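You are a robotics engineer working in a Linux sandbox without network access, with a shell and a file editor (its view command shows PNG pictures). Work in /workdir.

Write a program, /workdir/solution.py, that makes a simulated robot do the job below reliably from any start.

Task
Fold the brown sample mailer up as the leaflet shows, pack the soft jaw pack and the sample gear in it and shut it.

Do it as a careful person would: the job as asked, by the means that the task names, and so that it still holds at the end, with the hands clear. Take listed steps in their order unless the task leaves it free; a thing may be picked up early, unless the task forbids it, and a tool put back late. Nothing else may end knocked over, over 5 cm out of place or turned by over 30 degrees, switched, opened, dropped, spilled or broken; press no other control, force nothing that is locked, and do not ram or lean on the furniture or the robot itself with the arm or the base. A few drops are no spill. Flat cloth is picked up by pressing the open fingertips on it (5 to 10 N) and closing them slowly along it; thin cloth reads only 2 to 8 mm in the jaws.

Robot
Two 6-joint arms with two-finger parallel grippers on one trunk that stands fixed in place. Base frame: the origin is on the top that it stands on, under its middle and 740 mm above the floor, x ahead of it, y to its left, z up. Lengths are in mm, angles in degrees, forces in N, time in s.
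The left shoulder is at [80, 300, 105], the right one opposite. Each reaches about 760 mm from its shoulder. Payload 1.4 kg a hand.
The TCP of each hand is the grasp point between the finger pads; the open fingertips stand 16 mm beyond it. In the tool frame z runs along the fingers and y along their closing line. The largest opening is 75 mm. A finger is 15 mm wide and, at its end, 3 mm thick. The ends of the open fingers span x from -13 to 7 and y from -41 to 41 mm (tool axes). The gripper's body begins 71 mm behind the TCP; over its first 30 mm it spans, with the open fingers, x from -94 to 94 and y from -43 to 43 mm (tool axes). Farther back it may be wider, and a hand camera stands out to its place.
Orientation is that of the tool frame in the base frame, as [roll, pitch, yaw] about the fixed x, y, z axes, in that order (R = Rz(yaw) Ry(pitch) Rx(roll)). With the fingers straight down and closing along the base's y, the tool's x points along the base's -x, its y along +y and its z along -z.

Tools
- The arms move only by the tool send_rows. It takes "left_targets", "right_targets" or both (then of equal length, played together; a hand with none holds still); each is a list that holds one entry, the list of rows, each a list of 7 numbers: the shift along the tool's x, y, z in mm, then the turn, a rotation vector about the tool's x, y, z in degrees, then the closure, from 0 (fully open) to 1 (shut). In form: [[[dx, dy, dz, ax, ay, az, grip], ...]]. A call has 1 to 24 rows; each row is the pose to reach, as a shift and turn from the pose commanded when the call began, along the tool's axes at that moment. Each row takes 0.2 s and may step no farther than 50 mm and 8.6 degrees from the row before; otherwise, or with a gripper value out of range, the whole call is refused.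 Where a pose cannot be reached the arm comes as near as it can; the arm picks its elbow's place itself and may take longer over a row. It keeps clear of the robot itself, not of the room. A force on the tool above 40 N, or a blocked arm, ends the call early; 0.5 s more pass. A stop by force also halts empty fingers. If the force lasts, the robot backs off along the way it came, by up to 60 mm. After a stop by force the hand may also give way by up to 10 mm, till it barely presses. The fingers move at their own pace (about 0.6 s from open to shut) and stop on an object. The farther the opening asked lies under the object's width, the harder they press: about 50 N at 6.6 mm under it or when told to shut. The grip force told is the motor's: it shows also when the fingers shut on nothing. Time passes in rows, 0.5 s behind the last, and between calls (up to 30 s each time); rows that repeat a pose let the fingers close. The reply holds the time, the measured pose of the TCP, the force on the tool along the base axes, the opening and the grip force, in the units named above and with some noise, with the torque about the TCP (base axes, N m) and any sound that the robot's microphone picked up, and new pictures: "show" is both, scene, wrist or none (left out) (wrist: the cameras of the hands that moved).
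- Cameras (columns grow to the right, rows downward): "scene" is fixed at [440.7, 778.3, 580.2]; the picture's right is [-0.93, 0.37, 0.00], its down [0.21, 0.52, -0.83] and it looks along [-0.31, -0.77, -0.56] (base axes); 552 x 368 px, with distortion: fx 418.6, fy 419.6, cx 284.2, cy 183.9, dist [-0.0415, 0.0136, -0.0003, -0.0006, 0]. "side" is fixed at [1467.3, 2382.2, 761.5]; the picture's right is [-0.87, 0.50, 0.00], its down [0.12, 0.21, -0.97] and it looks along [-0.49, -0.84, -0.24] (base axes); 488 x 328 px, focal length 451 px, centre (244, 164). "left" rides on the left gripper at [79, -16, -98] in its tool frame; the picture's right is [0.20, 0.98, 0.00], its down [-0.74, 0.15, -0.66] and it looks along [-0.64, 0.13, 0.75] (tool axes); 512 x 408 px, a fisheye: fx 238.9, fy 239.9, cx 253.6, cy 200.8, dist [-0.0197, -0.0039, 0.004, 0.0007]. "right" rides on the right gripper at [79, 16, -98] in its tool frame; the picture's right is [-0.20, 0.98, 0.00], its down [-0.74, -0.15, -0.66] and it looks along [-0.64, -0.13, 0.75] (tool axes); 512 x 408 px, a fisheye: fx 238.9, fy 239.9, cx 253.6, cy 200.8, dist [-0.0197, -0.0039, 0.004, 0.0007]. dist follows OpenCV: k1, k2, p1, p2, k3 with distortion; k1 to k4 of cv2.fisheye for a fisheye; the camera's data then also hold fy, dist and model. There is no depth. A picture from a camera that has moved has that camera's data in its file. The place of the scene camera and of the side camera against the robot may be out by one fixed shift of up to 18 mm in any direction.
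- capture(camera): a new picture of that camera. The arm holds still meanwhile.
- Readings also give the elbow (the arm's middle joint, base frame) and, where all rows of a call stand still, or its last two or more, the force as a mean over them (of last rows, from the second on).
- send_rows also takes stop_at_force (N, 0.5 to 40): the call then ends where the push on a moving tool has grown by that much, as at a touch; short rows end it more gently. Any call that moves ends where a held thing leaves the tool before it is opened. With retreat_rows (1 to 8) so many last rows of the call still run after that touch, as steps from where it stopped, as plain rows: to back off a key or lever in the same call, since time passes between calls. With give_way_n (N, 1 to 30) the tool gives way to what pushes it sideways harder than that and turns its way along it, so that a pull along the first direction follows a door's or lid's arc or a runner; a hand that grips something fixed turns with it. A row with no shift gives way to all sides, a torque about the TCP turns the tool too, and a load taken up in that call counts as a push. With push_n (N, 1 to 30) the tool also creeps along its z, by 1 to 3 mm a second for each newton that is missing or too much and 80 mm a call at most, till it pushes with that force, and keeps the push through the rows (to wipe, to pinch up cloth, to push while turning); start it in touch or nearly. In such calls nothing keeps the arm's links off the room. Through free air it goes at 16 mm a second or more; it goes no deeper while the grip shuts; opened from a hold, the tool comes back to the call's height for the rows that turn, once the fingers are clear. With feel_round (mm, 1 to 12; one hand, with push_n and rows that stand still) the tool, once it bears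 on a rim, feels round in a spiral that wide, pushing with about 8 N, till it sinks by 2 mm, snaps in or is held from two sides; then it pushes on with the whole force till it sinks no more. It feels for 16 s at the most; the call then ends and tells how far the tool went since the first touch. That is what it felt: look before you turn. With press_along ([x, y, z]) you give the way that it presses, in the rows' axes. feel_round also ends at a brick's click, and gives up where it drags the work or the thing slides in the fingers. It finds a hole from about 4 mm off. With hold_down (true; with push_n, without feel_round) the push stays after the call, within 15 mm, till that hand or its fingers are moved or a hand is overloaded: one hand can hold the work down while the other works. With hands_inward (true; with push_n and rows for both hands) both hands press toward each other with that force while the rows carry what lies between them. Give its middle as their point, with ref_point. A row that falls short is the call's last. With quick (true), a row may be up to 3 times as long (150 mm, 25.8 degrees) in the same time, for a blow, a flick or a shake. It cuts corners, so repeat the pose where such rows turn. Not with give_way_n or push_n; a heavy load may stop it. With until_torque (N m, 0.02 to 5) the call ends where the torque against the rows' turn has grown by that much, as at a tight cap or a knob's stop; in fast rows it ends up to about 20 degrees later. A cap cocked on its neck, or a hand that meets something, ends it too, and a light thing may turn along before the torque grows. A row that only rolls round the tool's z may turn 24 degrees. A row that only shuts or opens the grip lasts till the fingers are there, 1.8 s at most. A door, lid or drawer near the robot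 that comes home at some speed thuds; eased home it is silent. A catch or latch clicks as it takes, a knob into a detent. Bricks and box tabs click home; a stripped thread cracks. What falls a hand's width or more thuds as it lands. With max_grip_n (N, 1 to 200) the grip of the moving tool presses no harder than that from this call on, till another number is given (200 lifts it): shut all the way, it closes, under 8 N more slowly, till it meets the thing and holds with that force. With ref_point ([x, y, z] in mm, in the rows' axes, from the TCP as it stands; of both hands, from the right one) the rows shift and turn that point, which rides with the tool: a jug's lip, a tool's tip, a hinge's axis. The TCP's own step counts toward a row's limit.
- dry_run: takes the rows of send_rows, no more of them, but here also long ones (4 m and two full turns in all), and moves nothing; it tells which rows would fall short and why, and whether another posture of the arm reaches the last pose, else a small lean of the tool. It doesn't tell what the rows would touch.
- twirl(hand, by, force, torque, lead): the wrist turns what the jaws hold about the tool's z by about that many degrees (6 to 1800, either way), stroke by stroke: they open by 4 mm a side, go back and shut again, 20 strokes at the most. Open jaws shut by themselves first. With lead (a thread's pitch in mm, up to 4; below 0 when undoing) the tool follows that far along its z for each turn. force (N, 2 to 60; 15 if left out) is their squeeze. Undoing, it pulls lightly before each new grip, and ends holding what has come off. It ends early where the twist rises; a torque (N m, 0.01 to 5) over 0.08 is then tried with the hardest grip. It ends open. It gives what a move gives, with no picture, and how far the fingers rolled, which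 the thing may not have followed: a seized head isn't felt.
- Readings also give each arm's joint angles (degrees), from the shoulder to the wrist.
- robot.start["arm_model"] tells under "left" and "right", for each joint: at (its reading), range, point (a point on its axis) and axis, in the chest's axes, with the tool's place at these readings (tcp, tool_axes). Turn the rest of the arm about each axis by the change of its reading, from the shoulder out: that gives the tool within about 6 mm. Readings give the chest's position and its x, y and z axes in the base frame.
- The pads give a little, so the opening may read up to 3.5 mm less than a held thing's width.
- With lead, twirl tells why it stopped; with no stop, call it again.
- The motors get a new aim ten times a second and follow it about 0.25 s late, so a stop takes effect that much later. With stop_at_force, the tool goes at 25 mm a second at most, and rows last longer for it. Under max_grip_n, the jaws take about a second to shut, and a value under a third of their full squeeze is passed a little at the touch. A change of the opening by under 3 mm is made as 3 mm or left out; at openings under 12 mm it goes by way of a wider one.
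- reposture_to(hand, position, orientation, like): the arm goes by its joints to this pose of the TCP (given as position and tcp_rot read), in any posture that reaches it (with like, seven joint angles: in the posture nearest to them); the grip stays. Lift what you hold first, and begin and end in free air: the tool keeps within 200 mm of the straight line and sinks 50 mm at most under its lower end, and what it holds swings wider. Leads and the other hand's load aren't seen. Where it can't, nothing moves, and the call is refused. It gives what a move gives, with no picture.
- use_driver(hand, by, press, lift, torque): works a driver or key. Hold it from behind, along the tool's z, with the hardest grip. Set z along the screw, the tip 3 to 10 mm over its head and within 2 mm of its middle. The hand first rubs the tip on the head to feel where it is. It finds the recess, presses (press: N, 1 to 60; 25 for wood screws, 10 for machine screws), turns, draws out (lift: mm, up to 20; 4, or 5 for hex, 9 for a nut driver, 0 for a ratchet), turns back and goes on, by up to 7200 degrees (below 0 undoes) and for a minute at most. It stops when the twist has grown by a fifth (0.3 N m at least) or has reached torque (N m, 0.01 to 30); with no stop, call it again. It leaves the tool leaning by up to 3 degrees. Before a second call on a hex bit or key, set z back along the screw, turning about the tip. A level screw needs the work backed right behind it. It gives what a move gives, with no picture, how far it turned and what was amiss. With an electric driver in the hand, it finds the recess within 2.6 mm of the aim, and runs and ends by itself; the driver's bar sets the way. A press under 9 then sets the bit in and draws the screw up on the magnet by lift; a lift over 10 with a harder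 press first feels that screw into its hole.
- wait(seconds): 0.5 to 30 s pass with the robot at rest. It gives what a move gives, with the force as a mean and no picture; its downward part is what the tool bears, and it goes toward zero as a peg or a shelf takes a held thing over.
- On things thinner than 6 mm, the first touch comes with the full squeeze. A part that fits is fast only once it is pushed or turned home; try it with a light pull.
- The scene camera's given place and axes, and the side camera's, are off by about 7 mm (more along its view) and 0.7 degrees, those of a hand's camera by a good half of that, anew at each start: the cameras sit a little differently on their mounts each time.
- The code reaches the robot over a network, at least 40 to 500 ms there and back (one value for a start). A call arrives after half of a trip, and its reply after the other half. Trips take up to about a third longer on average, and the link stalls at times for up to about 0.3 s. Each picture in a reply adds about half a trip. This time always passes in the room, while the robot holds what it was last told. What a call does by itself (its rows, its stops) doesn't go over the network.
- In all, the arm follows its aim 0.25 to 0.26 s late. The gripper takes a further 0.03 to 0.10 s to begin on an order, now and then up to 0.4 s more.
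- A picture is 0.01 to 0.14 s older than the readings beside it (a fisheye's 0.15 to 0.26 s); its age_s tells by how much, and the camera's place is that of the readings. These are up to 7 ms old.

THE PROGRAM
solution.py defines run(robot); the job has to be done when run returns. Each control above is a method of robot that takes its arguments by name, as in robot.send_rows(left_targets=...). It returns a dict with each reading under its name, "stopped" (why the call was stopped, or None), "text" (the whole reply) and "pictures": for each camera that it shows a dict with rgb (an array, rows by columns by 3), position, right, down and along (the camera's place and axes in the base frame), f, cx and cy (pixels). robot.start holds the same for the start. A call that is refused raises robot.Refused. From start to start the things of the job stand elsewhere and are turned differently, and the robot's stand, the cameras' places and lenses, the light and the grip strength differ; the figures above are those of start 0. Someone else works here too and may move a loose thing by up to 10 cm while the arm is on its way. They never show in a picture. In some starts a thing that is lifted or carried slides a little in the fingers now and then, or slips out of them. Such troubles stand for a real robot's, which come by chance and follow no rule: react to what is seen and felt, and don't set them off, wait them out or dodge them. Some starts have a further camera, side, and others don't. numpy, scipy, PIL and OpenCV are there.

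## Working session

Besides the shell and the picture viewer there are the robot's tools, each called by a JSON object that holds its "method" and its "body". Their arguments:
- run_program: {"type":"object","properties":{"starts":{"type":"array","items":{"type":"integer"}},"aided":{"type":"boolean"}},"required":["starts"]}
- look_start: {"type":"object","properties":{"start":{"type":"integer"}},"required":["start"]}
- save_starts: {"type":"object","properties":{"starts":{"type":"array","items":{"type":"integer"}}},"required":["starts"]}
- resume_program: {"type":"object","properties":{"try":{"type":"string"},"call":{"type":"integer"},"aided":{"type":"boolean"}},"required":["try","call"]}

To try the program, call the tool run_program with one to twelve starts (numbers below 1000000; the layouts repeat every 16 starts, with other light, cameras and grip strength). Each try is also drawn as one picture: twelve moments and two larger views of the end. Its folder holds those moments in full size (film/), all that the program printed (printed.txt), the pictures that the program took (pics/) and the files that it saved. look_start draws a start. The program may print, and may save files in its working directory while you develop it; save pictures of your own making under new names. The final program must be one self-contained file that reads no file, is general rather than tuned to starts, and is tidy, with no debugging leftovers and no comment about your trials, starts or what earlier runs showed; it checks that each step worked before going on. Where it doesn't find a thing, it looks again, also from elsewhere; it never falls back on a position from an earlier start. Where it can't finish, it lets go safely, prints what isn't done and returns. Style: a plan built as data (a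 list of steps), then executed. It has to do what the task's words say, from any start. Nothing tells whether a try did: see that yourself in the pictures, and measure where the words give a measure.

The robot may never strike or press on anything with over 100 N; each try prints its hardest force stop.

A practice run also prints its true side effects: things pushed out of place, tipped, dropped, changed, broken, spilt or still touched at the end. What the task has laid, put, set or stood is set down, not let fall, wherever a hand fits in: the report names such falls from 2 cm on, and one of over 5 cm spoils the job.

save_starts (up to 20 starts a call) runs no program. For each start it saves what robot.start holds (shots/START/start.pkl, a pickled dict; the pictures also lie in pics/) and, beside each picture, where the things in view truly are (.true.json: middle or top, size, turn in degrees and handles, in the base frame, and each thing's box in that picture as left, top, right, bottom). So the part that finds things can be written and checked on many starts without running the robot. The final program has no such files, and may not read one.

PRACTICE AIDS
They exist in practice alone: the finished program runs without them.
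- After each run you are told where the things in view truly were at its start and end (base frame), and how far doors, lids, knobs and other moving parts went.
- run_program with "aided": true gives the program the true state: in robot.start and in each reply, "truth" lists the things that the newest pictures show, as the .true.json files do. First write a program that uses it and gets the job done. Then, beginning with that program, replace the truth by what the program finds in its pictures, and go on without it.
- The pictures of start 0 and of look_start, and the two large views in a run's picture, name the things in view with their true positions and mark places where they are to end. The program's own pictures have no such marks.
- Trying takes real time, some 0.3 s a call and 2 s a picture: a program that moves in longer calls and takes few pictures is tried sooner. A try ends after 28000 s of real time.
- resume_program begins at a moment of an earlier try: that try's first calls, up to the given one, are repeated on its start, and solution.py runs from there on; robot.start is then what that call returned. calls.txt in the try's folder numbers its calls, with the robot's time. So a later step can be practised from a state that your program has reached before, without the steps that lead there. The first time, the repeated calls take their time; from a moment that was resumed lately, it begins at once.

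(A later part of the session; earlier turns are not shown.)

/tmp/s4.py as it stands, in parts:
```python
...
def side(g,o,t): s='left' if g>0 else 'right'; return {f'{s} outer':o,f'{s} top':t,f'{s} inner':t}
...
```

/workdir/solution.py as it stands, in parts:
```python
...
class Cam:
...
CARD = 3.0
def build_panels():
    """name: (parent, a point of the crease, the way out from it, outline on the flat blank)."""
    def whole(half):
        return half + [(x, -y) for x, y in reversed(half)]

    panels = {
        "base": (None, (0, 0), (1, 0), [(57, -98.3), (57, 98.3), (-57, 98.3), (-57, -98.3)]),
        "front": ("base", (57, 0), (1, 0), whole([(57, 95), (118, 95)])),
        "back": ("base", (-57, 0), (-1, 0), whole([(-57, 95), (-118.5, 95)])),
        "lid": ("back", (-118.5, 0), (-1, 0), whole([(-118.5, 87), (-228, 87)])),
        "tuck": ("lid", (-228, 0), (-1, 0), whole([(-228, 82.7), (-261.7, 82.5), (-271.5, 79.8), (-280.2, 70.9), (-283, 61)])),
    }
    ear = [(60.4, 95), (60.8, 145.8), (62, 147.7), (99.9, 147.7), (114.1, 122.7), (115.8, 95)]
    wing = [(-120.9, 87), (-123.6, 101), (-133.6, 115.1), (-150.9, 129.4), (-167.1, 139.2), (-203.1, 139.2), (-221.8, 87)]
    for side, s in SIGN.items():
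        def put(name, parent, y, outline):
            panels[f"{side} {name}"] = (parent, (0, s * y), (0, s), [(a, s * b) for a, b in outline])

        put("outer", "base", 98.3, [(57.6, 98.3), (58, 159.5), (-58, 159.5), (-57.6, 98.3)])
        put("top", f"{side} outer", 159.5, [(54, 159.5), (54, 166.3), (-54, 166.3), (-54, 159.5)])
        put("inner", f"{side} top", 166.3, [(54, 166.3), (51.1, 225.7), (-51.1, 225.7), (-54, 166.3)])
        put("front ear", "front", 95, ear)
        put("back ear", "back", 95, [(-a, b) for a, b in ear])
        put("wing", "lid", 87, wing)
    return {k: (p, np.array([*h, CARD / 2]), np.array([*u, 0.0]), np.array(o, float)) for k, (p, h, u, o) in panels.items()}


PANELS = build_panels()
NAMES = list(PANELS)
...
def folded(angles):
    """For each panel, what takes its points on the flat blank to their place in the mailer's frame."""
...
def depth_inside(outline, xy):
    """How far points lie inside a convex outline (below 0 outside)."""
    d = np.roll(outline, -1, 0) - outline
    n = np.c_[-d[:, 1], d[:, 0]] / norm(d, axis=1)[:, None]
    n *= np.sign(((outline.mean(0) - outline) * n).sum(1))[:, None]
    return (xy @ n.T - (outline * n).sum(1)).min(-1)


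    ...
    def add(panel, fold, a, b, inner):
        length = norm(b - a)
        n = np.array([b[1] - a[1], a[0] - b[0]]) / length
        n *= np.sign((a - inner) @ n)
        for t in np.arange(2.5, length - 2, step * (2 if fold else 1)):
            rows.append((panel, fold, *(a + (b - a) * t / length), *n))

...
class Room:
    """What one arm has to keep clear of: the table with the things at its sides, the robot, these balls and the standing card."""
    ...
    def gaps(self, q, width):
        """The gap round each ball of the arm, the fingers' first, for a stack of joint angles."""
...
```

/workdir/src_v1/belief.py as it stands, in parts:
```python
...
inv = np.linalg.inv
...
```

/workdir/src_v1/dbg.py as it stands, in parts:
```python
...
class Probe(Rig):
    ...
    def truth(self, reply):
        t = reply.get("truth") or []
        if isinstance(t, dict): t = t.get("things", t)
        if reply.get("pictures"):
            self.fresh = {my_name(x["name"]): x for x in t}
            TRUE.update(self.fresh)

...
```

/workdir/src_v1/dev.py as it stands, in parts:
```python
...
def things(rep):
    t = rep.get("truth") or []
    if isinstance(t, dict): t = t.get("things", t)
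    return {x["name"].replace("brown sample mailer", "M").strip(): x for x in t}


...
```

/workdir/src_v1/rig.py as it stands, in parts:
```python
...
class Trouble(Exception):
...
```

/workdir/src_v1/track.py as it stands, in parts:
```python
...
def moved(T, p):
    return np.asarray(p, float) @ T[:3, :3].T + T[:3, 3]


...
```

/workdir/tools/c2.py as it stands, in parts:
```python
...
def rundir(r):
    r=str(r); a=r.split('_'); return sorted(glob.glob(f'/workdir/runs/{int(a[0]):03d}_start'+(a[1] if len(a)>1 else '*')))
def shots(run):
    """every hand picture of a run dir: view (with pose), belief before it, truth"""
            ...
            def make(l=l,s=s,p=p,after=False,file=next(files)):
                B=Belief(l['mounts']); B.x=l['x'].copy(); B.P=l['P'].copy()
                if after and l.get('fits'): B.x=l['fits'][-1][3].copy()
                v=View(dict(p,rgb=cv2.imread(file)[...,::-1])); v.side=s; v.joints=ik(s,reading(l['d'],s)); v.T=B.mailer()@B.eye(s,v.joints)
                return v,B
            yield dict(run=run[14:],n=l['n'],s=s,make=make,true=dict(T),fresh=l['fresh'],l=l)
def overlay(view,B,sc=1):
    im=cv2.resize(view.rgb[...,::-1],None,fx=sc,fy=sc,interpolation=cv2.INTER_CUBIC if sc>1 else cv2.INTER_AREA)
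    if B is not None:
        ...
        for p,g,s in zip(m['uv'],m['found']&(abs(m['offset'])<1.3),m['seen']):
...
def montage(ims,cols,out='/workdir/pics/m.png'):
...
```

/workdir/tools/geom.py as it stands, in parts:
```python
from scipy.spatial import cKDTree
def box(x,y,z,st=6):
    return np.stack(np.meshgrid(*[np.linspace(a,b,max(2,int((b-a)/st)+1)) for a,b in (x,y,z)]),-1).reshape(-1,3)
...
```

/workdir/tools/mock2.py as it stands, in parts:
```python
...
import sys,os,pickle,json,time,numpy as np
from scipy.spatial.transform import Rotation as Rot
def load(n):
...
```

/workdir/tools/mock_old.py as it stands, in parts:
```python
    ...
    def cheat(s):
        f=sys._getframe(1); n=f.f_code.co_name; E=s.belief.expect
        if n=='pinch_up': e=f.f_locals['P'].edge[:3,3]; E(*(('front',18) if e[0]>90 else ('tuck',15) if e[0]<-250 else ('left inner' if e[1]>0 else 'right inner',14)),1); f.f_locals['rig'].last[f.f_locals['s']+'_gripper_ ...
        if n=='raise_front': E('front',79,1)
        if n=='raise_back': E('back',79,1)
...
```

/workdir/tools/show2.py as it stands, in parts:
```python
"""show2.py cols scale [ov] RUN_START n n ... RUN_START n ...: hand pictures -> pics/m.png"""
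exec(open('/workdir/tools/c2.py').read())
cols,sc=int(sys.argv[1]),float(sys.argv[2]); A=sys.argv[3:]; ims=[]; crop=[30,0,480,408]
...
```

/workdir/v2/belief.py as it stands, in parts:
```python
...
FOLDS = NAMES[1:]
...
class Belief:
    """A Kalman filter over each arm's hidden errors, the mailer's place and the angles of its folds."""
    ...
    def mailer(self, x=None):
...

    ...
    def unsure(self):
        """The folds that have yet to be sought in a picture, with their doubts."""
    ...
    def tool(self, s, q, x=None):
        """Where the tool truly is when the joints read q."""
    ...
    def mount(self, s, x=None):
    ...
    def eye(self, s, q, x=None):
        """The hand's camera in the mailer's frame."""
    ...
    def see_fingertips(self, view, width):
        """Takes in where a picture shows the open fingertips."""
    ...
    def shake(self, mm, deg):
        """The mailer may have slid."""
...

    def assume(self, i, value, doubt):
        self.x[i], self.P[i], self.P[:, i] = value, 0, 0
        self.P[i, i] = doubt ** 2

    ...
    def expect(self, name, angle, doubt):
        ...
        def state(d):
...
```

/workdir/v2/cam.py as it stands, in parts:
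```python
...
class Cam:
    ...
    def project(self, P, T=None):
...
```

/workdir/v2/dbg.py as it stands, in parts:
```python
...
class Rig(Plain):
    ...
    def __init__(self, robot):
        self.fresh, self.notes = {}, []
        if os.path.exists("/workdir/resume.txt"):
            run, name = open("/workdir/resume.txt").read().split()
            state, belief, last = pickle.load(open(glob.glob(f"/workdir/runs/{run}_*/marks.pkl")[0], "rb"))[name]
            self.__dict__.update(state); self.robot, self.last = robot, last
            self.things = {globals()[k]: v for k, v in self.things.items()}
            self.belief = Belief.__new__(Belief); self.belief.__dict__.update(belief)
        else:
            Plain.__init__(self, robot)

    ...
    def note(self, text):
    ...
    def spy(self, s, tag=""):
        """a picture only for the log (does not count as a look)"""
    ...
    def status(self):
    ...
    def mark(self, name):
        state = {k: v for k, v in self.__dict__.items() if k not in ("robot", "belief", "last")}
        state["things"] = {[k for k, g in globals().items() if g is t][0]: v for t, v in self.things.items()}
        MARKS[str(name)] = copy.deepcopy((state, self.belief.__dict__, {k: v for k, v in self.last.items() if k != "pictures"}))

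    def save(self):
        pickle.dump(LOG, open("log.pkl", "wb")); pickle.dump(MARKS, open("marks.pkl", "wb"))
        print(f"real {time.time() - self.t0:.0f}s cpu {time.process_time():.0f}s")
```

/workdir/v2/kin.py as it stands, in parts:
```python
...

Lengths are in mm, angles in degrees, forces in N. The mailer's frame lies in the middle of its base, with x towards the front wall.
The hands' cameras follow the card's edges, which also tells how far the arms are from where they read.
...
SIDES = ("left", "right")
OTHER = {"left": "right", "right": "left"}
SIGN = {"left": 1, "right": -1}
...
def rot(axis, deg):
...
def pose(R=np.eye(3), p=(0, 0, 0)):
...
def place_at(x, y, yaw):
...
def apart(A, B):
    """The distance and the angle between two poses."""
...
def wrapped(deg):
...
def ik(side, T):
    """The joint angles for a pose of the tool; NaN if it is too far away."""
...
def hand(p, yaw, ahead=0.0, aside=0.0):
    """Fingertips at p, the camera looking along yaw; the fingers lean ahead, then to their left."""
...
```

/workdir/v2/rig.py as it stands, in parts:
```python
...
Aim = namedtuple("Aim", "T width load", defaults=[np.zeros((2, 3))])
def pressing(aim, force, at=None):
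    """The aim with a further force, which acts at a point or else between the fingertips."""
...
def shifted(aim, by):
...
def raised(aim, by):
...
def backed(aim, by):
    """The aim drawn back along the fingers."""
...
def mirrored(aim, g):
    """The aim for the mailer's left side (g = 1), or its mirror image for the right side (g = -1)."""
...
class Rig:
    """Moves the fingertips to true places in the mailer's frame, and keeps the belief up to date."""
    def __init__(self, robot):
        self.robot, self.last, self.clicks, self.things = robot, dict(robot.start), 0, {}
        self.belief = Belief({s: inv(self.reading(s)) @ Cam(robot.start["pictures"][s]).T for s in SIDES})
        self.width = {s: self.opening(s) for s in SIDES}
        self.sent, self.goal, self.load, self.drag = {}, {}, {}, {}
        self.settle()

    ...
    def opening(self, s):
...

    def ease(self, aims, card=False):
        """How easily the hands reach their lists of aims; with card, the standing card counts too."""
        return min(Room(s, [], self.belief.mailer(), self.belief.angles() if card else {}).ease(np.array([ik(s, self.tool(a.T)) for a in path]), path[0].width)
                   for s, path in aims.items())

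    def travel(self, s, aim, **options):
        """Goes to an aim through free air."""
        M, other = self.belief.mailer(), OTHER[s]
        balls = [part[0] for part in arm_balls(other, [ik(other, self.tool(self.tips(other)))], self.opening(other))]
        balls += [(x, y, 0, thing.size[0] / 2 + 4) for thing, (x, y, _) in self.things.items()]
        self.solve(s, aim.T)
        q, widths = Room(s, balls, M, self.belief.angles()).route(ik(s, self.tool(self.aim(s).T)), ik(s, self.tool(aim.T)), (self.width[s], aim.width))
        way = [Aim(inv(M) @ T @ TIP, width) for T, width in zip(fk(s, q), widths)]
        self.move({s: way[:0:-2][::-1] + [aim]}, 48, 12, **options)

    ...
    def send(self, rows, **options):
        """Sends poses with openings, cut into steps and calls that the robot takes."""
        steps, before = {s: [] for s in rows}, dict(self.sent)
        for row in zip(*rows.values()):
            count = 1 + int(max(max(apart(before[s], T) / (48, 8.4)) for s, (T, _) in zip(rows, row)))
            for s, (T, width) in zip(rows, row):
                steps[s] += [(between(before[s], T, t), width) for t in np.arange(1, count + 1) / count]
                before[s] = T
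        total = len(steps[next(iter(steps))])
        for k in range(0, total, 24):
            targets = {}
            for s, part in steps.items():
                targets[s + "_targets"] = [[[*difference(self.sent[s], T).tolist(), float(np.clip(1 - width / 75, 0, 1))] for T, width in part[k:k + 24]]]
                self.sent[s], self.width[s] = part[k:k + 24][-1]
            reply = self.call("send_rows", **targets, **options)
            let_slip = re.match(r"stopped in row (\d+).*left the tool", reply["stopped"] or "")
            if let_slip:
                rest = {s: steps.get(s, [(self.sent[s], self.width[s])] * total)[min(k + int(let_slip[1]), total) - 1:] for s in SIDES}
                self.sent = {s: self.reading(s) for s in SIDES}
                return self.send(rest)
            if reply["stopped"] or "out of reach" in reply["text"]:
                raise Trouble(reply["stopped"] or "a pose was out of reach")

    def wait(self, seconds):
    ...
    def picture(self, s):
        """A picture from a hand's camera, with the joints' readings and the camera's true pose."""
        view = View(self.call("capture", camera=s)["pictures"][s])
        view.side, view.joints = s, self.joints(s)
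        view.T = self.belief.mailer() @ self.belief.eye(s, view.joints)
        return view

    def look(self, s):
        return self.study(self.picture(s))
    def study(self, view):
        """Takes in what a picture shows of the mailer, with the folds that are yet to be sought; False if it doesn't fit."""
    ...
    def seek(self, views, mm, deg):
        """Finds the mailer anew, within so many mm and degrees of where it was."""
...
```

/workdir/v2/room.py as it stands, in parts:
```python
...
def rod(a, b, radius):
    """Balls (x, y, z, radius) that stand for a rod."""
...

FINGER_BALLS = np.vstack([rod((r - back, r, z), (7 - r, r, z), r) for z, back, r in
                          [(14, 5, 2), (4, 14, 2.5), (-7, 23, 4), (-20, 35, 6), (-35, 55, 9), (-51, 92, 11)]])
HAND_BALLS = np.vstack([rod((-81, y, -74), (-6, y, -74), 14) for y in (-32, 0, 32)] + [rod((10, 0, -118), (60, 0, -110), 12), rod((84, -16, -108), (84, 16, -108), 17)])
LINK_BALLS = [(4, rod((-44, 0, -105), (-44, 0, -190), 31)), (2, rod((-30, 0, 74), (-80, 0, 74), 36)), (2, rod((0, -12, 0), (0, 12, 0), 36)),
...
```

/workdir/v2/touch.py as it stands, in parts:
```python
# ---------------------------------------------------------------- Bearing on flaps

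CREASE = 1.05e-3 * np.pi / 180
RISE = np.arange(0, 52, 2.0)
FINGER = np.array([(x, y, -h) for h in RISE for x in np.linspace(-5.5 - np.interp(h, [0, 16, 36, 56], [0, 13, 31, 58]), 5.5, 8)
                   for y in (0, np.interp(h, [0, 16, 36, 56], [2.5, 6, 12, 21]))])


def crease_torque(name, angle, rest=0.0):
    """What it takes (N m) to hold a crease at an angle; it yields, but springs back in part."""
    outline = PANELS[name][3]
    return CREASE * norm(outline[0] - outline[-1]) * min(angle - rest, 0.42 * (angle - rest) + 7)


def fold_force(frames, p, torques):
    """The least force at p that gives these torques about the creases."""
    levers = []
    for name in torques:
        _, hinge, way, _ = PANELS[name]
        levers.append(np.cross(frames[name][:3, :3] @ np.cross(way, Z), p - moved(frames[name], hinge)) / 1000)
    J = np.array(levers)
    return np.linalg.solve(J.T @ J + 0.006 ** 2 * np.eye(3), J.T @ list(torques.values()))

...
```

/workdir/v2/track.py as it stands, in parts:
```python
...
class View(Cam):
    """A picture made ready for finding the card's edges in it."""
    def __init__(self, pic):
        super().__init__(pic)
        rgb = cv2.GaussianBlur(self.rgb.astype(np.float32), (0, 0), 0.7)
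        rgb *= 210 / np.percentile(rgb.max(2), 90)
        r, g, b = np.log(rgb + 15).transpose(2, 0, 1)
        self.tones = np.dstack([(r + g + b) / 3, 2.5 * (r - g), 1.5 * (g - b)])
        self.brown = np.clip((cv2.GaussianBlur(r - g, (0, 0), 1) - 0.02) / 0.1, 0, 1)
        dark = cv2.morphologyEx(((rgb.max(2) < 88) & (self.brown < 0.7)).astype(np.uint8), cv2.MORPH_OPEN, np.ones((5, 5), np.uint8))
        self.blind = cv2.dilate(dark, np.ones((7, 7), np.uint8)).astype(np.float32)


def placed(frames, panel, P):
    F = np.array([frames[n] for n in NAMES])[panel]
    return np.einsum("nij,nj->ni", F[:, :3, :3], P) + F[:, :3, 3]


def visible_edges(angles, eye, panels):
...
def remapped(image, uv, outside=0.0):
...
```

View /workdir/pics/m.png

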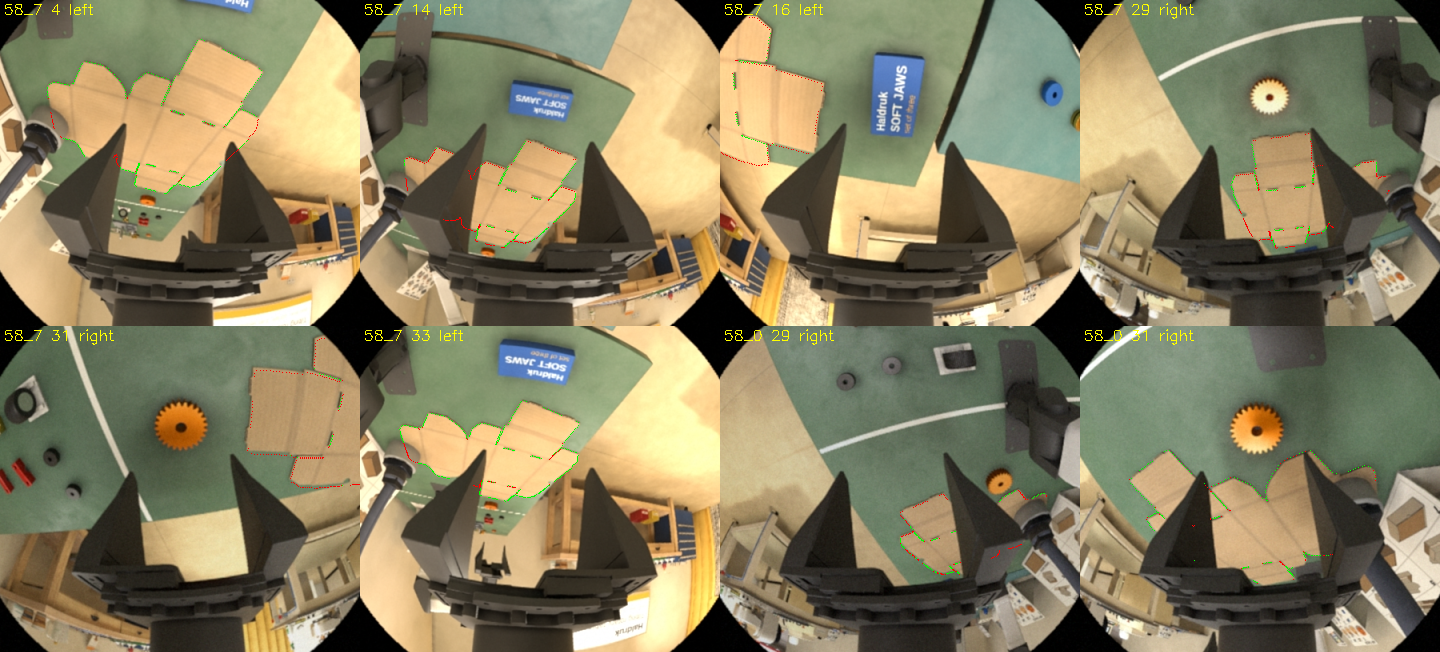

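```bash
cd /workdir; for r in 046 049 050; do echo == $r; cut -c1-150 runs/${r}_start4/printed.txt | head -48; done
```

```text
== 046
left [-1, 35]
86 gripped: l(57,-35,38) e(-0,0,0) w2.7/15 F(1,1,0) 
90 expected [285.  30. 140.] seen [283.6  35.5 139.4] score 0.47: M(281, 36, 140, 0) front=78 back=87
left [1, 35]
96 gripped: l(57,35,38) e(-0,0,0) w2.7/22 F(0,0,0) 
100 expected [285.   0. 180.] seen [283.6   0.3 180.2] score 0.55: M(280, 1, 180, 0) back=85
mark p2 100
110 pinch 52.6/6.6 51.4/10.0: M(280, -1, 180, 0) ri=11
112 expected [284.5   0.4 180.2] seen [283.9  -0.5 180.2] score 0.79: 
122 pinch 52.4/8.9 52.2/9.0: M(281, 4, 180, 0) lt=-2 li=11 lbe=-39
124 expected [284.2  -1.1 180.3] seen [283.6   1.7 179.9] score 0.80: 
mark lifted 124
135 free: M(284, 5, 181, 0) back=87 lbe=79
142 free: M(284, 4, 181, 0) front=68 lfe=83
155 free: M(285, 5, 181, 0) back=81 rbe=83
162 free: rfe=84
mark ears 164
170 back held: l(-17,-101,30) e(1,-1,-2) w2.2/28 F(1,0,1) M(286, 2, 182, 0) back=85 rbe=81
172 free: M(287, 2, 182, 0)
174 expected [286.5   2.6 180.2] seen [289.3  -0.1 182.2] score 0.47: 
mark righted 174
180 front held: r(62,61,30) e(1,6,-6) w2.5/34 F(1,-2,10) M(283, 1, 183, 0) front=82
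188 roll 5: l(29,-104,72) e(1,-1,0) w60.9/0 F(-0,-0,0) front=92 back=83 ro=90 rt=6 ri=21 rfe=90 rbe=90
190 roll 6: l(27,-86,67) e(0,-2,1) w60.8/0 F(-1,-3,1) rt=30 ri=32
192 roll 7: l(25,-74,49) e(-1,3,2) w54.8/0 F(-1,-1,1) rt=66 ri=38
194 roll 8: l(24,-84,35) e(-2,4,2) w28.5/1 F(0,-2,2) rt=71 ri=82
Traceback (most recent call last):
  File "solution.py", line 1057, in run
    roll_side(r, -1)
    ~~~~~~~~~^^^^^^^
  File "solution.py", line 1008, in roll_side
    rig.move({s: [mirrored(roll(u), g) for u in np.linspace(k - 1, k, 5)[1:]]}, mm=12)
    ~~~~~~~~^^^^^^^^^^^^^^^^^^^^^^^^^^^^^^^^^^^^^^^^^^^^^^^^^^^^^^^^^^^^^^^^^^^^^^^^^^
  File "solution.py", line 552, in move
    return self.send(rows, **options)
           ~~~~~~~~~^^^^^^^^^^^^^^^^^
  File "solution.py", line 581, in send
    raise Trouble(reply["stopped"] or [line for line in reply["text"].split("\n") if "out of reach" in line][0])
<run_path>.Trouble: stopped in row 4 (left hand): the held thing left the tool; the commanded pose is now the measured one
== 049
200 light: l(23,-94,35) e(-2,1,3) w9.2/9 F(-1,-3,1) 
201 ! heard: click, click
202 pushed: l(23,-95,25) e(2,0,-1) w9.8/4 F(-0,-1,8) M(281, 3, 181, 0) front=91 back=87 lfe=83 lbe=78 ro=90 rt=80 ri=100 rfe=90 rbe=90
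204 pushed: l(23,-95,21) e(2,-0,-5) w9.8/4 F(-4,-2,16) 
206 pushed: l(25,-98,15) e(4,-3,-11) w9.8/4 F(-6,-2,20) 
209 free: l(59,-95,72) e(-1,-1,2) w60.3/0 F(-0,-1,-2) M(280, 4, 182, 0) li=11
mark rolled 210
== 050
217 front held: l(63,-62,29) e(4,-7,-6) w2.4/34 F(0,1,10) M(277, 8, 181, 2) lid=-25
223 roll 3: r(22,165,66) e(-3,2,-1) w45.1/0 F(-2,3,0) M(277, 8, 181, 1) lo=44 lt=10 li=27 lfe=86 lbe=83
225 roll 4: r(29,129,72) e(0,0,-1) w57.9/0 F(-1,1,0) lo=71 lt=7 li=22 lfe=88 lbe=87
228 roll 5: r(28,104,71) e(1,0,-1) w60.9/0 F(-0,0,1) M(277, 8, 181, 0) lo=89 lt=6 li=20 lbe=90
230 roll 6: r(26,86,66) e(1,2,0) w60.9/0 F(1,2,1) lt=29 li=32 lfe=90
232 roll 7: r(22,74,48) e(-1,-3,1) w54.9/0 F(-0,-0,2) lt=76
234 roll 8: r(18,76,34) e(-3,-11,4) w34.8/1 F(1,2,3) lt=99 li=49
236 roll 9: r(17,84,32) e(-1,-11,6) w20.4/10 F(0,1,3) li=63
238 squeezed: r(16,86,33) e(-2,-9,7) w16.6/55 F(2,3,5) lt=84 li=82
240 pushed: r(15,86,26) e(1,-9,6) w18.1/8 F(2,1,13) li=84
242 squeezed: r(16,89,26) e(-2,-6,0) w8.5/54 F(-0,-3,0) M(277, 7, 181, 0) lt=72 li=108
243 ! heard: click, click
244 pushed: r(16,91,23) e(2,-4,3) w9.3/10 F(2,-2,12) M(276, 7, 180, 0) back=89 lt=80 li=100
248 pressed: r(6,97,62) e(1,3,-3) w0.0/7 F(0,0,16) M(277, 7, 180, 0)
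251 free: M(278, 5, 181, 0)
mark rolled2 251
```

```bash
cd /workdir; cat > v2/things.py <<'E'
# ---------------------------------------------------------------- Finding the things to pack

# size: length, width (across the grip) and height. turns: the yaws of the hand, against the thing's own, that can grip it.
Thing = namedtuple("Thing", "name size outline turns colour")
PACK = Thing("soft jaw pack", (85, 45, 20), ((42.5, 22.5), (-42.5, 22.5), (-42.5, -22.5), (42.5, -22.5)), (0, 180),
             lambda r, g, b: (b - g > 0.15) & (b - r > 0.3))
GEAR = Thing("sample gear", (52, 52, 18), tuple((25 * np.cos(a), 25 * np.sin(a)) for a in np.arange(16) * np.pi / 8), range(0, 360, 20),
             lambda r, g, b: (g - b > 0.45) & (r - g > 0.05) | (abs(r - g - 0.05) < 0.07) & (g > 5.42))


def find_thing(view, thing, about, reach, floor=0.0):
    """Where the thing's shape covers its colour best, within reach of a point: how well (0 to 1), and its place."""
    mask = cv2.morphologyEx(thing.colour(*view.logs).astype(np.uint8), cv2.MORPH_CLOSE, np.ones((7, 7), np.uint8))
    corners = np.array([(x, y, floor + z) for x, y in thing.outline for z in (0, thing.size[2])])
    clear = (view.blind == 0) | (mask > 0)

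    def shape(place, scale=1.0):
        image = np.zeros_like(mask)
        uv = view.project(moved(place_at(*place), corners * (scale, scale, 1)))
        cv2.fillConvexPoly(image, cv2.convexHull(np.clip(8 * uv, -8000, 12000).astype(np.int32)), 1, shift=3)
        return image > 0

    def merit(place):
        inside = shape(place)
        both, size = np.count_nonzero(inside & blob), np.count_nonzero(inside)
        return both / (max(np.count_nonzero(inside & clear), 0.8 * size, 150) + np.count_nonzero(blob) - both)

    grid = np.stack(np.meshgrid(*[np.arange(c - reach, c + reach, 3.0) for c in about[:2]]), -1)
    plan = remapped(mask.astype(np.float32), view.project(np.dstack([grid, np.full(grid.shape[:2], floor + 0.7 * thing.size[2])])))
    peaks = cv2.GaussianBlur(plan, (0, 0), 4) - cv2.GaussianBlur(plan, (0, 0), 12)
    found = [(0, None)]
    while peaks.max() > 0.25 and len(found) < 5:
        centre = grid.reshape(-1, 2)[peaks.argmax()]
        peaks[norm(grid - centre, axis=2) < 45] = 0
        blob = (mask > 0) & np.any([shape((*centre, yaw), 1.6) for yaw in range(0, 180, 30)], 0)
        place = max((np.r_[centre, yaw] for yaw in range(0, 180, 20)), key=merit)
        for step in (8, 8, 4, 4, 2, 2, 1, 1):
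            for axis in np.eye(3):
                place = max((place + k * step * axis for k in (0, 1, -1)), key=merit)
        if not shape(place)[[0, -1]].any():
            found.append((merit(place), place))
    return max(found, key=lambda pair: pair[0])
E
python3 - <<'E'
s=open('/workdir/v2/track.py').read()
s=s.replace("r, g, b = np.log(rgb + 15).transpose(2, 0, 1)","r, g, b = self.logs = np.log(rgb + 15).transpose(2, 0, 1)")
s=s.replace('''        self.blind = cv2.dilate(dark, np.ones((7, 7), np.uint8)).astype(np.float32)
''','''        self.blind = cv2.dilate(dark, np.ones((7, 7), np.uint8)).astype(np.float32)

    def hide(self, points, T):
        """Marks what lies behind a convex body as not to be seen."""
        hull = cv2.convexHull(self.project(points, T).round().astype(np.int32))
        cv2.fillConvexPoly(self.blind, hull, 1)
        cv2.polylines(self.blind, [hull], True, 1, 5)
''')
open('/workdir/v2/track.py','w').write(s)
s=open('/workdir/v2/rig.py').read()
s=s.replace('''        view.T = self.belief.mailer() @ self.belief.eye(s, view.joints)
''','''        view.T = self.belief.mailer() @ self.belief.eye(s, view.joints)
        for g in (1, -1):
            view.hide((FINGER_CORNERS + (0, self.opening(s) / 2, 0)) * (1, g, 1), self.belief.mount(s))
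''')
open('/workdir/v2/rig.py','w').write(s)
s=open('/workdir/v2/room.py').read()
s=s.replace('''FINGER_BALLS = np.vstack([rod((r - back, r, z), (7 - r, r, z), r) for z, back, r in
                          [(14, 5, 2), (4, 14, 2.5), (-7, 23, 4), (-20, 35, 6), (-35, 55, 9), (-51, 92, 11)]])
''','''# Sections of a finger: z, how far its sloping edge stands out, half its thickness.
FINGER_SECTIONS = [(15, 5, 1.5), (4, 14, 2.5), (-7, 23, 4), (-20, 35, 6), (-35, 55, 9), (-51, 92, 11)]
FINGER_CORNERS = np.array([(x, y, z) for z, back, r in FINGER_SECTIONS for x in (-back, 7) for y in (0, 2 * r)])
FINGER_BALLS = np.vstack([rod((r - back, r, z), (7 - r, r, z), r) for z, back, r in FINGER_SECTIONS])
''')
open('/workdir/v2/room.py','w').write(s)
s=open('/workdir/tools/c2.py').read()
s=s.replace("                return v,B\n","                for g in (1,-1): v.hide((FINGER_CORNERS+(0,l['d'][s+'_gripper_width']/2,0))*(1,g,1),B.mount(s))\n                return v,B\n")
open('/workdir/tools/c2.py','w').write(s)
E
cat > /tmp/a.py <<'E'
exec(open('/workdir/tools/c2.py').read())
ims=[]
for r in rundir(58):
    for f in shots(r):
        v,B=f['make'](after=True)
        for t in (PACK,GEAR):
            if t.name not in f['true']: continue
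            c=f['true'][t.name]; t0=time.time(); m,p=find_thing(v,t,(200,280*SIGN[f['s']]),220); dt=time.time()-t0
            if m>0.3: print(f['run'],f['n'],f['s'][0],t.name[-4:],f'{m:.2f}',np.r_[p[:2]-c['centre'][:2],(p[2]-c['yaw']+90)%180-90 if t is PACK else 0],f'{dt:.2f}s')
        if f['n'] in (14,29) and r[-1]=='7':
            im=overlay(v,None); im[v.blind>0]//=2; im[GEAR.colour(*v.logs)]=(0,0,255); im[PACK.colour(*v.logs)]=(255,0,255); ims.append(im)
D=pickle.load(open('/tmp/D.pkl','rb'))
print([(d['run'],d['n']) for d in D if d['run']==51][:14])
for d in D:
    if d['run']==51 and d['n'] in (272,274,283,285):
        v=View(d['pic']); im=overlay(v,None); im2=im.copy(); im2[GEAR.colour(*v.logs)]=(0,0,255); im2[PACK.colour(*v.logs)]=(255,0,255); ims+=[im,im2]
montage(ims,4)
E
python3 /tmp/a.py
```

```text
058_start0 14 l pack 0.90 [-7.  3.  0.] 0.03s
058_start0 16 l pack 0.95 [-9.  0.  0.] 0.03s
058_start0 19 r gear 0.96 [-1.  1.  0.] 0.01s
058_start0 21 r gear 0.96 [-1. -1.  0.] 0.04s
058_start0 23 r gear 0.94 [ 3. -1.  0.] 0.02s
058_start0 25 r gear 0.73 [323. -17.   0.] 0.03s
058_start0 27 r gear 0.74 [324. -39.   0.] 0.04s
058_start0 29 r gear 0.92 [-3. -4.  0.] 0.02s
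058_start0 31 r gear 0.94 [-3.  0.  0.] 0.05s
058_start1 10 l gear 0.85 [297. 398.   0.] 0.02s
058_start1 16 l pack 0.96 [ 1. -1. -1.] 0.03s
058_start1 16 l gear 0.60 [285. 282.   0.] 0.01s
058_start10 6 l gear 0.55 [289. 483.   0.] 0.03s
058_start10 10 l pack 0.99 [ 3.  4. -1.] 0.03s
058_start10 10 l gear 0.79 [291. 450.   0.] 0.02s
058_start12 10 l gear 0.68 [357. 387.   0.] 0.05s
058_start12 14 l pack 0.98 [-1.  9.  2.] 0.03s
058_start12 16 l pack 0.98 [-9.  4.  1.] 0.03s
058_start12 16 l gear 0.52 [360. 329.   0.] 0.03s
058_start5 10 l pack 0.97 [-1.  3.  2.] 0.03s
058_start5 10 l gear 0.66 [111. 454.   0.] 0.02s
058_start7 10 l pack 0.72 [  1. -10.  18.] 0.03s
058_start7 10 l gear 0.74 [179. 488.   0.] 0.02s
058_start7 14 l pack 0.98 [-3.  2. -1.] 0.03s
058_start7 16 l pack 0.85 [-6. -2. -1.] 0.04s
058_start7 21 r gear 0.68 [177.  86.   0.] 0.02s
058_start7 25 r gear 0.96 [-3.  3.  0.] 0.04s
058_start7 27 r gear 0.66 [175.  67.   0.] 0.03s
058_start7 29 r gear 0.91 [-5. -3.  0.] 0.01s
058_start7 31 r gear 0.94 [-5.  0.  0.] 0.04s
058_start7 33 l pack 0.95 [-4.  4.  0.] 0.03s
058_start7 34 r gear 0.92 [-6. -4.  0.] 0.02s
[(51, 254), (51, 259), (51, 261), (51, 264), (51, 267), (51, 270), (51, 272), (51, 275), (51, 278), (51, 281), (51, 284), (51, 286)]
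```

View /workdir/pics/m.png

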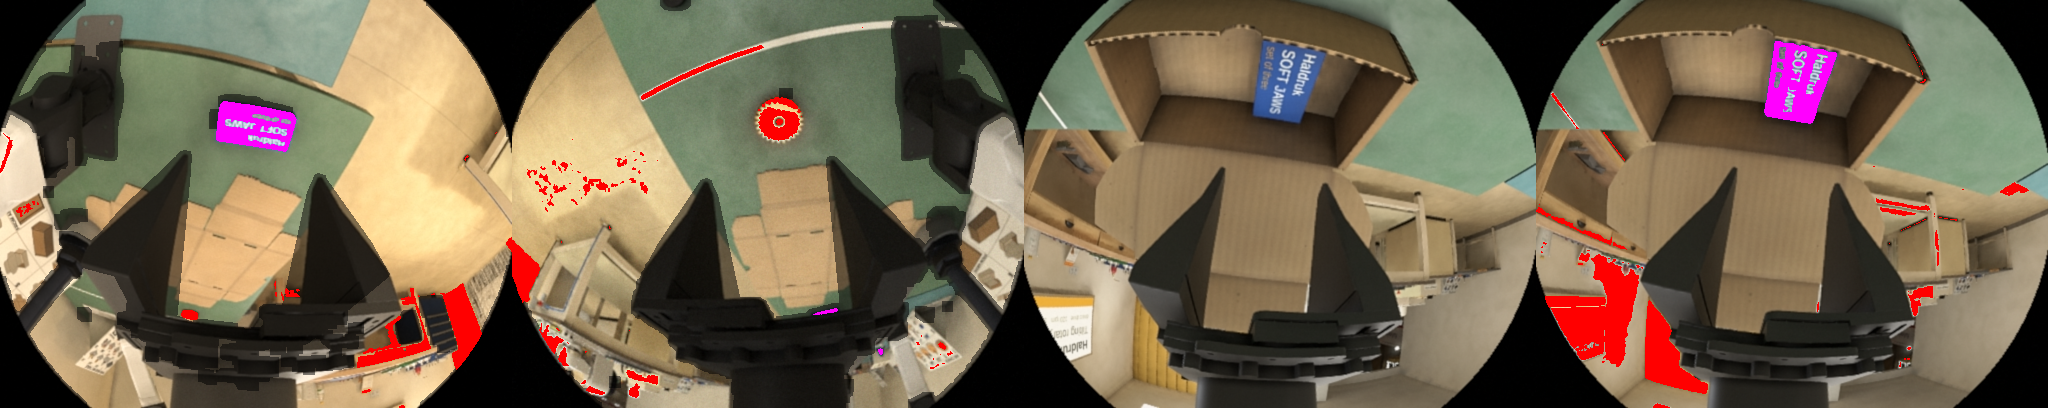

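```bash
cd /workdir; python3 - <<'E'
s=open('v2/things.py').read()
s=s.replace('''        if not shape(place)[[0, -1]].any():
            found.append((merit(place), place))
''','''        around = shape(place, 1.6) & ~shape(place) & clear
        on_table = around.any() and np.mean((view.brown + mask)[around] == 0) > 0.45
        found.append((merit(place) * (floor > 0 or on_table and not shape(place)[[0, -1]].any()), place))
''')
s+='''

def litter(view, spots, radius, besides):
    """The share of the table round each spot that isn't bare; what lies at the points besides doesn't count."""
    disc = np.array([(x, y) for x in range(-radius, radius + 1, 4) for y in range(-radius, radius + 1, 4) if np.hypot(x, y) <= radius])
    xy = spots[:, None] + disc
    tones = remapped(view.tones, view.project(np.dstack([xy, 0 * xy[..., 0]])))
    odd = (abs(tones - np.median(tones, (0, 1))) > (0.45, 0.25, 0.25)).any(2)
    return (odd & (norm(xy[:, :, None] - besides, axis=3).min(2) > 20)).mean(1)
'''
open('v2/things.py','w').write(s)
E
cat > v2/ops.py <<'E'
# ---------------------------------------------------------------- Steps: getting about and looking

PIVOT, SIDEWAYS, FACING = (285, 35), (260, 100, 90), (285, 0, 180)
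WATCH = [((300, 300, 120), 75, 25, 10), ((280, 200, 140), 85, 15, 10), ((400, 230, 130), 105, 30, 10), ((260, 220, 120), 50, 25, 10)]


def spoke(deg):
    return np.array([np.cos(np.radians(deg)), 0, np.sin(np.radians(deg))])


def worker(g):
    """With the front wall towards the robot: the hand on the mailer's side g."""
    return "right" if g > 0 else "left"


def side_part(g, part):
    return f"{'left' if g > 0 else 'right'} {part}"


def go_watch(rig, s, point, yaw, ahead, aside):
    """Turns the open hand inward at a point given for the left hand."""
    g = SIGN[s]
    aim = rig.on_table(hand(np.multiply(point, (1, g, 1)), -g * yaw, ahead, g * aside), 75)
    if any(apart(rig.aim(s).T, aim.T) > 5) or rig.width[s] < 75:
        rig.travel(s, aim)


def park(rig, *sides):
    for s in sides:
        go_watch(rig, s, *WATCH[0])


def approach(rig, s, aim, **options):
    """Goes to an aim near the card, and makes sure that the mailer is where it was."""
    rig.travel(s, aim, **options)
    if not rig.look(s) and not rig.look(OTHER[s]):
        raise Trouble("the mailer is not where it was")


def hold(rig, s, aim, force):
    rig.travel(s, raised(aim, 25))
    rig.move({s: [raised(aim, 4), aim, pressing(aim, -force * Z)]}, 10)


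def let_go(rig, s, z=50):
    aim = Aim(rig.aim(s).T, rig.width[s])
    rig.move({s: [aim, raised(aim, 6), raised(aim, z)]})


def release(rig, s, width=30):
    aim = Aim(rig.aim(s).T, rig.width[s])
    free = aim._replace(width=width)
    rig.move({s: [aim, free, free, free, backed(free, 65)]})


def feel_card(rig, s, what):
    if not 1 < rig.opening(s) < 5:
        raise Trouble(f"the {s} hand has no hold of {what}")


def find_mailer(rig):
    """Each hand finds the flat blank and sees it from several sides, which tells the errors of its arm."""
    rig.belief.put((250, 0, 0), 100, 30)
    for s, g in SIGN.items():
        for watch in WATCH[1:] + WATCH[:1]:
            go_watch(rig, s, *watch)
            view = rig.picture(s)
            rig.belief.see_fingertips(view, rig.opening(s))
            if rig.seek([view], 130, 60) or rig.seek([view], 160, 180):
                break
        else:
            return False
        for x, y, z, *turn in [(285, 170, 90, 80, 15, 0), (335, 150, 70, 115, 20, 15), (255, 160, 70, 55, 10, -15), (315, 150, 60, 90, 25, 0)]:
            go_watch(rig, s, (x, y + 0.6 * g * rig.belief.place()[1], z), *turn)
            view = rig.picture(s)
            rig.study(view)
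        rig.belief.see_fingertips(view, rig.opening(s))
        park(rig, s)
    return all([rig.look(s) for s in SIDES])


def locate(rig):
    """Finds the mailer again after it may have been moved."""
    rig.belief.shake(6, 3)
    for watch in WATCH[:1] + WATCH[2:]:
        for s in SIDES:
            go_watch(rig, s, *watch)
        views = [rig.picture(s) for s in SIDES]
        if all([rig.study(view) for view in views]) or rig.seek(views, 40, 15) or rig.seek(views, 130, 45):
            return
    raise Trouble("the mailer is not to be found")


def fold_angle(rig, name, *sides):
    """The angle of a fold; if it has yet to be seen, these hands look from where they are, and then both from elsewhere."""
    views = [(s, None) for s in sides] + [(s, watch) for watch in WATCH for s in (sides + SIDES)[:1] + (OTHER[(sides + SIDES)[0]],)]
    for s, watch in views:
        if name not in rig.belief.unsure():
            break
        if watch:
            park(rig, OTHER[s])
            go_watch(rig, s, *watch)
        rig.look(s)
    if name in rig.belief.unsure():
        raise Trouble(f"the {name} is not to be seen")
    return rig.belief.angles()[name]


def stations(start, goal):
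    """The places that the mailer passes on its way: it makes large turns where its flaps have room."""
    turn = wrapped(goal[2] - start[2])
    stops = [start, (*PIVOT, start[2] + turn / 3), (*PIVOT, start[2] + turn), (*goal[:2], start[2] + turn)]
    stops = np.array(stops if abs(turn) > 25 else stops[::3], float)
    return np.vstack([np.linspace(a, b, 2 + int(max(norm((b - a)[:2]) / 15, abs(b - a)[2] / 5)))[1:] for a, b in zip(stops, stops[1:])])


def carry(rig, places):
    """Takes the standing front wall between the fingers, and slides the mailer along these places as far as one grip allows."""
    M, rest = rig.belief.mailer(), fold_angle(rig, "front")

    def grasp(g, y, wall=90, width=0):
        return mirrored(Aim(hand((57, y, 1.5) + 36 * spoke(wall), 90, 8, 90 - wall), width), g)

    def path(*grip):
        return [Aim(inv(M) @ place_at(*p) @ grasp(*grip).T, 0) for p in places]

    def reach(s, *grip):
        ease = [min(rig.ease(s, [aim, backed(aim, 60)]), 20) for aim in [grasp(*grip, rest, 30)] + path(*grip)]
        ease = np.minimum.accumulate(ease)[1:]
        return (ease > 7).sum(), ease[max((ease > 7).sum() - 1, 0)]

    (count, _), s, *grip = max((reach(s, g, y), s, g, y) for s in SIDES for g in (1, -1) for y in (-35, 35))
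    if not count:
        raise Trouble("the front wall is out of reach")
    park(rig, OTHER[s])
    around, free = grasp(*grip, rest, 30), grasp(*grip, 82, 30)
    approach(rig, s, backed(around, 60), max_grip_n=15)
    rig.move({s: [around] + [grasp(*grip, rest)] * 4 + [grasp(*grip)]})
    feel_card(rig, s, "the front wall")
    M = rig.belief.mailer()
    rig.move({s: path(*grip)[:count]}, 20, 6.5)
    rig.belief.x[Belief.PLACE] = places[count - 1]
    rig.belief.shake(4, 2)
    rig.belief.loosen(["front", "back"], 3)
    rig.move({s: [grasp(*grip, 82)] + [free] * 3 + [backed(free, 60)]})
    if not rig.look(s):
        locate(rig)


def bring(rig, goal):
    """Slides the mailer to a place, unless it is near enough."""
    for _ in range(5):
        place = rig.belief.place()
        if norm(place[:2] - goal[:2]) < 22 and abs(wrapped(place[2] - goal[2])) < 7:
            return True
        carry(rig, stations(place, goal))
    raise Trouble("the mailer does not come to its place")


# ---------------------------------------------------------------- Steps: the walls

# edge: a frame on a flap's edge, with x outward. length: from there to the flap's crease. way: which way round the hand is.
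Pinch = namedtuple("Pinch", "edge length way ahead", defaults=[0])


def pinch(P, angle, width, down=0, lift=0, inward=0, low=0, out=0):
    """One fingertip is at the flap's edge, the other in its crease."""
    F = P.edge @ pose(p=(out - P.length, 0, CARD)) @ pose(rot(Y, np.degrees((CARD + low) / P.length) - angle))
    aim = pressing(Aim(F @ hand((P.length / 2, 0, P.ahead / 12), 90 * P.way, P.ahead), width), -down * Z, F[:3, 3])
    return pressing(aim, F[:3, 2] * lift - F[:3, 0] * inward, moved(F, X * P.length))


def pinch_up(rig, s, name, P, angle):
    """Tilts a flat flap up by its edge and its crease until it keeps a bend, so that a finger can get under it."""
    wide, shut = P.length + (0, 1.5, -1)[rig.attempt % 3], P.length - 15
    park(rig, OTHER[s])
    approach(rig, s, raised(pinch(P, 12, wide), 35), max_grip_n=11)
    rig.belief.expect(name, 0.3 * angle, 6)
    rig.move({s: [raised(pinch(P, 0, wide, out=5), 8)]}, 15)
    rig.move({s: [pinch(P, 0, wide, low=1.5, out=5), pinch(P, 0, wide, 0, -2, 0, 1.5, 5), pinch(P, 0, wide, 0, -2, 1.2, 1.5, -6)]}, 4)
    P = P._replace(edge=P.edge @ pose(p=(inv(P.edge) @ rig.tips(s))[:3, 3] * (1, 1, 0) + X * wide / 2))
    rig.move({s: [pinch(P, 0, wide, 5, -2, 2, 1), pinch(P, 0, wide, 14, -2, 2, 0.5)] + [pinch(P, 0, shut, 14, -2, 2, 0.5)] * 4})
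    rig.note(f"w{rig.opening(s)}")  #D
    rig.move({s: [pinch(P, a, shut, 14, a / 20, 2) for a in (angle / 2, angle)]}, 60, 5, max_grip_n=13)
    rig.wait(4)
    rig.note(f"w{rig.opening(s)}")  #D
    free = pinch(P, angle, 75)
    rig.move({s: [pinch(P, angle, shut, 8), pressing(free, -3 * Z), free, raised(free, 5), raised(pinch(P, angle - 10, 75), 45)]})
    rig.belief.shake(3, 1)
    return fold_angle(rig, name, s) > 0.22 * angle


def lift_front(rig):
    ways = [(s, Pinch(pose(p=(117.5, y, 0)), 60, way)) for s in SIDES for y in (-70, -35, 35, 70) for way in (1, -1)]
    ways.sort(key=lambda way: -rig.ease(way[0], [pinch(way[1], 0, 60), pinch(way[1], 38, 60), raised(pinch(way[1], 12, 60), 35)]))
    s, P = ways[rig.attempt // 3]
    rig.note(f"{s} {P.edge[1, 3]} {P.way}")  #D
    return pinch_up(rig, s, "front", P, 38)


def lift_tuck(rig):
    return pinch_up(rig, "left", "tuck", Pinch(pose(rot(Z, 180), (-283, 45, 0)), 57.5, -1), 32)


def lift_side(rig, g):
    return pinch_up(rig, worker(g), side_part(g, "inner"), Pinch(pose(rot(Z, 90 * g), (36, 225.7 * g, 0)), 57, g, 10), 33)


def raise_front(rig):
    """One hand holds the base, the other bends the front wall far beyond upright, since it springs back."""
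    rest, top = fold_angle(rig, "front"), 136 + 2 * rig.attempt

    def push(g, angle, bearing=True):
        p = (57, -50, 1.5) + np.interp(angle, [60, 110], [60, 54]) * spoke(angle) + 1.5 * spoke(angle - 90) - np.interp(angle, [60, 110], [10, -2]) * Z
        aim = Aim(hand(p, 90, np.interp(angle, [60, 130], [28, 20])) @ pose(p=(0, 37.5, 0)), 75)
        force = (0.1 + (angle - rest) / 35) * spoke(angle + 90) - np.interp(angle, [20, 55], [4.5, 0]) * spoke(angle)
        return mirrored(pressing(aim, force * bearing, p), g)

    holder = Aim(hand((-45, 62, 3), -90, 30), 75)
    s = max(SIDES, key=lambda s: min(rig.ease(s, [push(-SIGN[s], a) for a in (20, 90, top)]), rig.ease(OTHER[s], [mirrored(holder, -SIGN[s])])))
    g = -SIGN[s]
    park(rig, OTHER[s])
    approach(rig, s, shifted(push(g, rest - 3, False), (15, 0, 50)))
    hold(rig, OTHER[s], mirrored(holder, g), 18)
    rig.belief.expect("front", 78, 6)
    rig.move({s: [shifted(push(g, rest - 3, False), (12, 0, 0))]}, 20)
    rig.move({s: [push(g, a) for a in (rest, *np.arange(rest, top, 10), top)]}, 10)
    rig.wait(5)
    back = [push(g, a, False) for a in np.arange(top, 65, -12)]
    rig.move({s: back + [shifted(back[-1], (12, 0, 0)), shifted(back[-1], (12, 0, 45))]}, 20)
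    let_go(rig, OTHER[s], 70)
    rig.belief.shake(3, 2)
    rig.belief.loosen(["left front ear", "right front ear"], 3)
    return fold_angle(rig, "front", OTHER[s], s) > 66


def raise_back(rig):
    """The shut right hand slides in under tuck flap and lid, and bends the back wall far over while the left holds the base."""
    rest, y, top = fold_angle(rig, "back"), -55, 152
    holder = Aim(hand((18, y, 3), -90, 0, -27), 0)

    def push(angle, bearing=True):
        lean = 90 - np.interp(angle, [47, 70, 90, 138], [14, 26, 38, 52])
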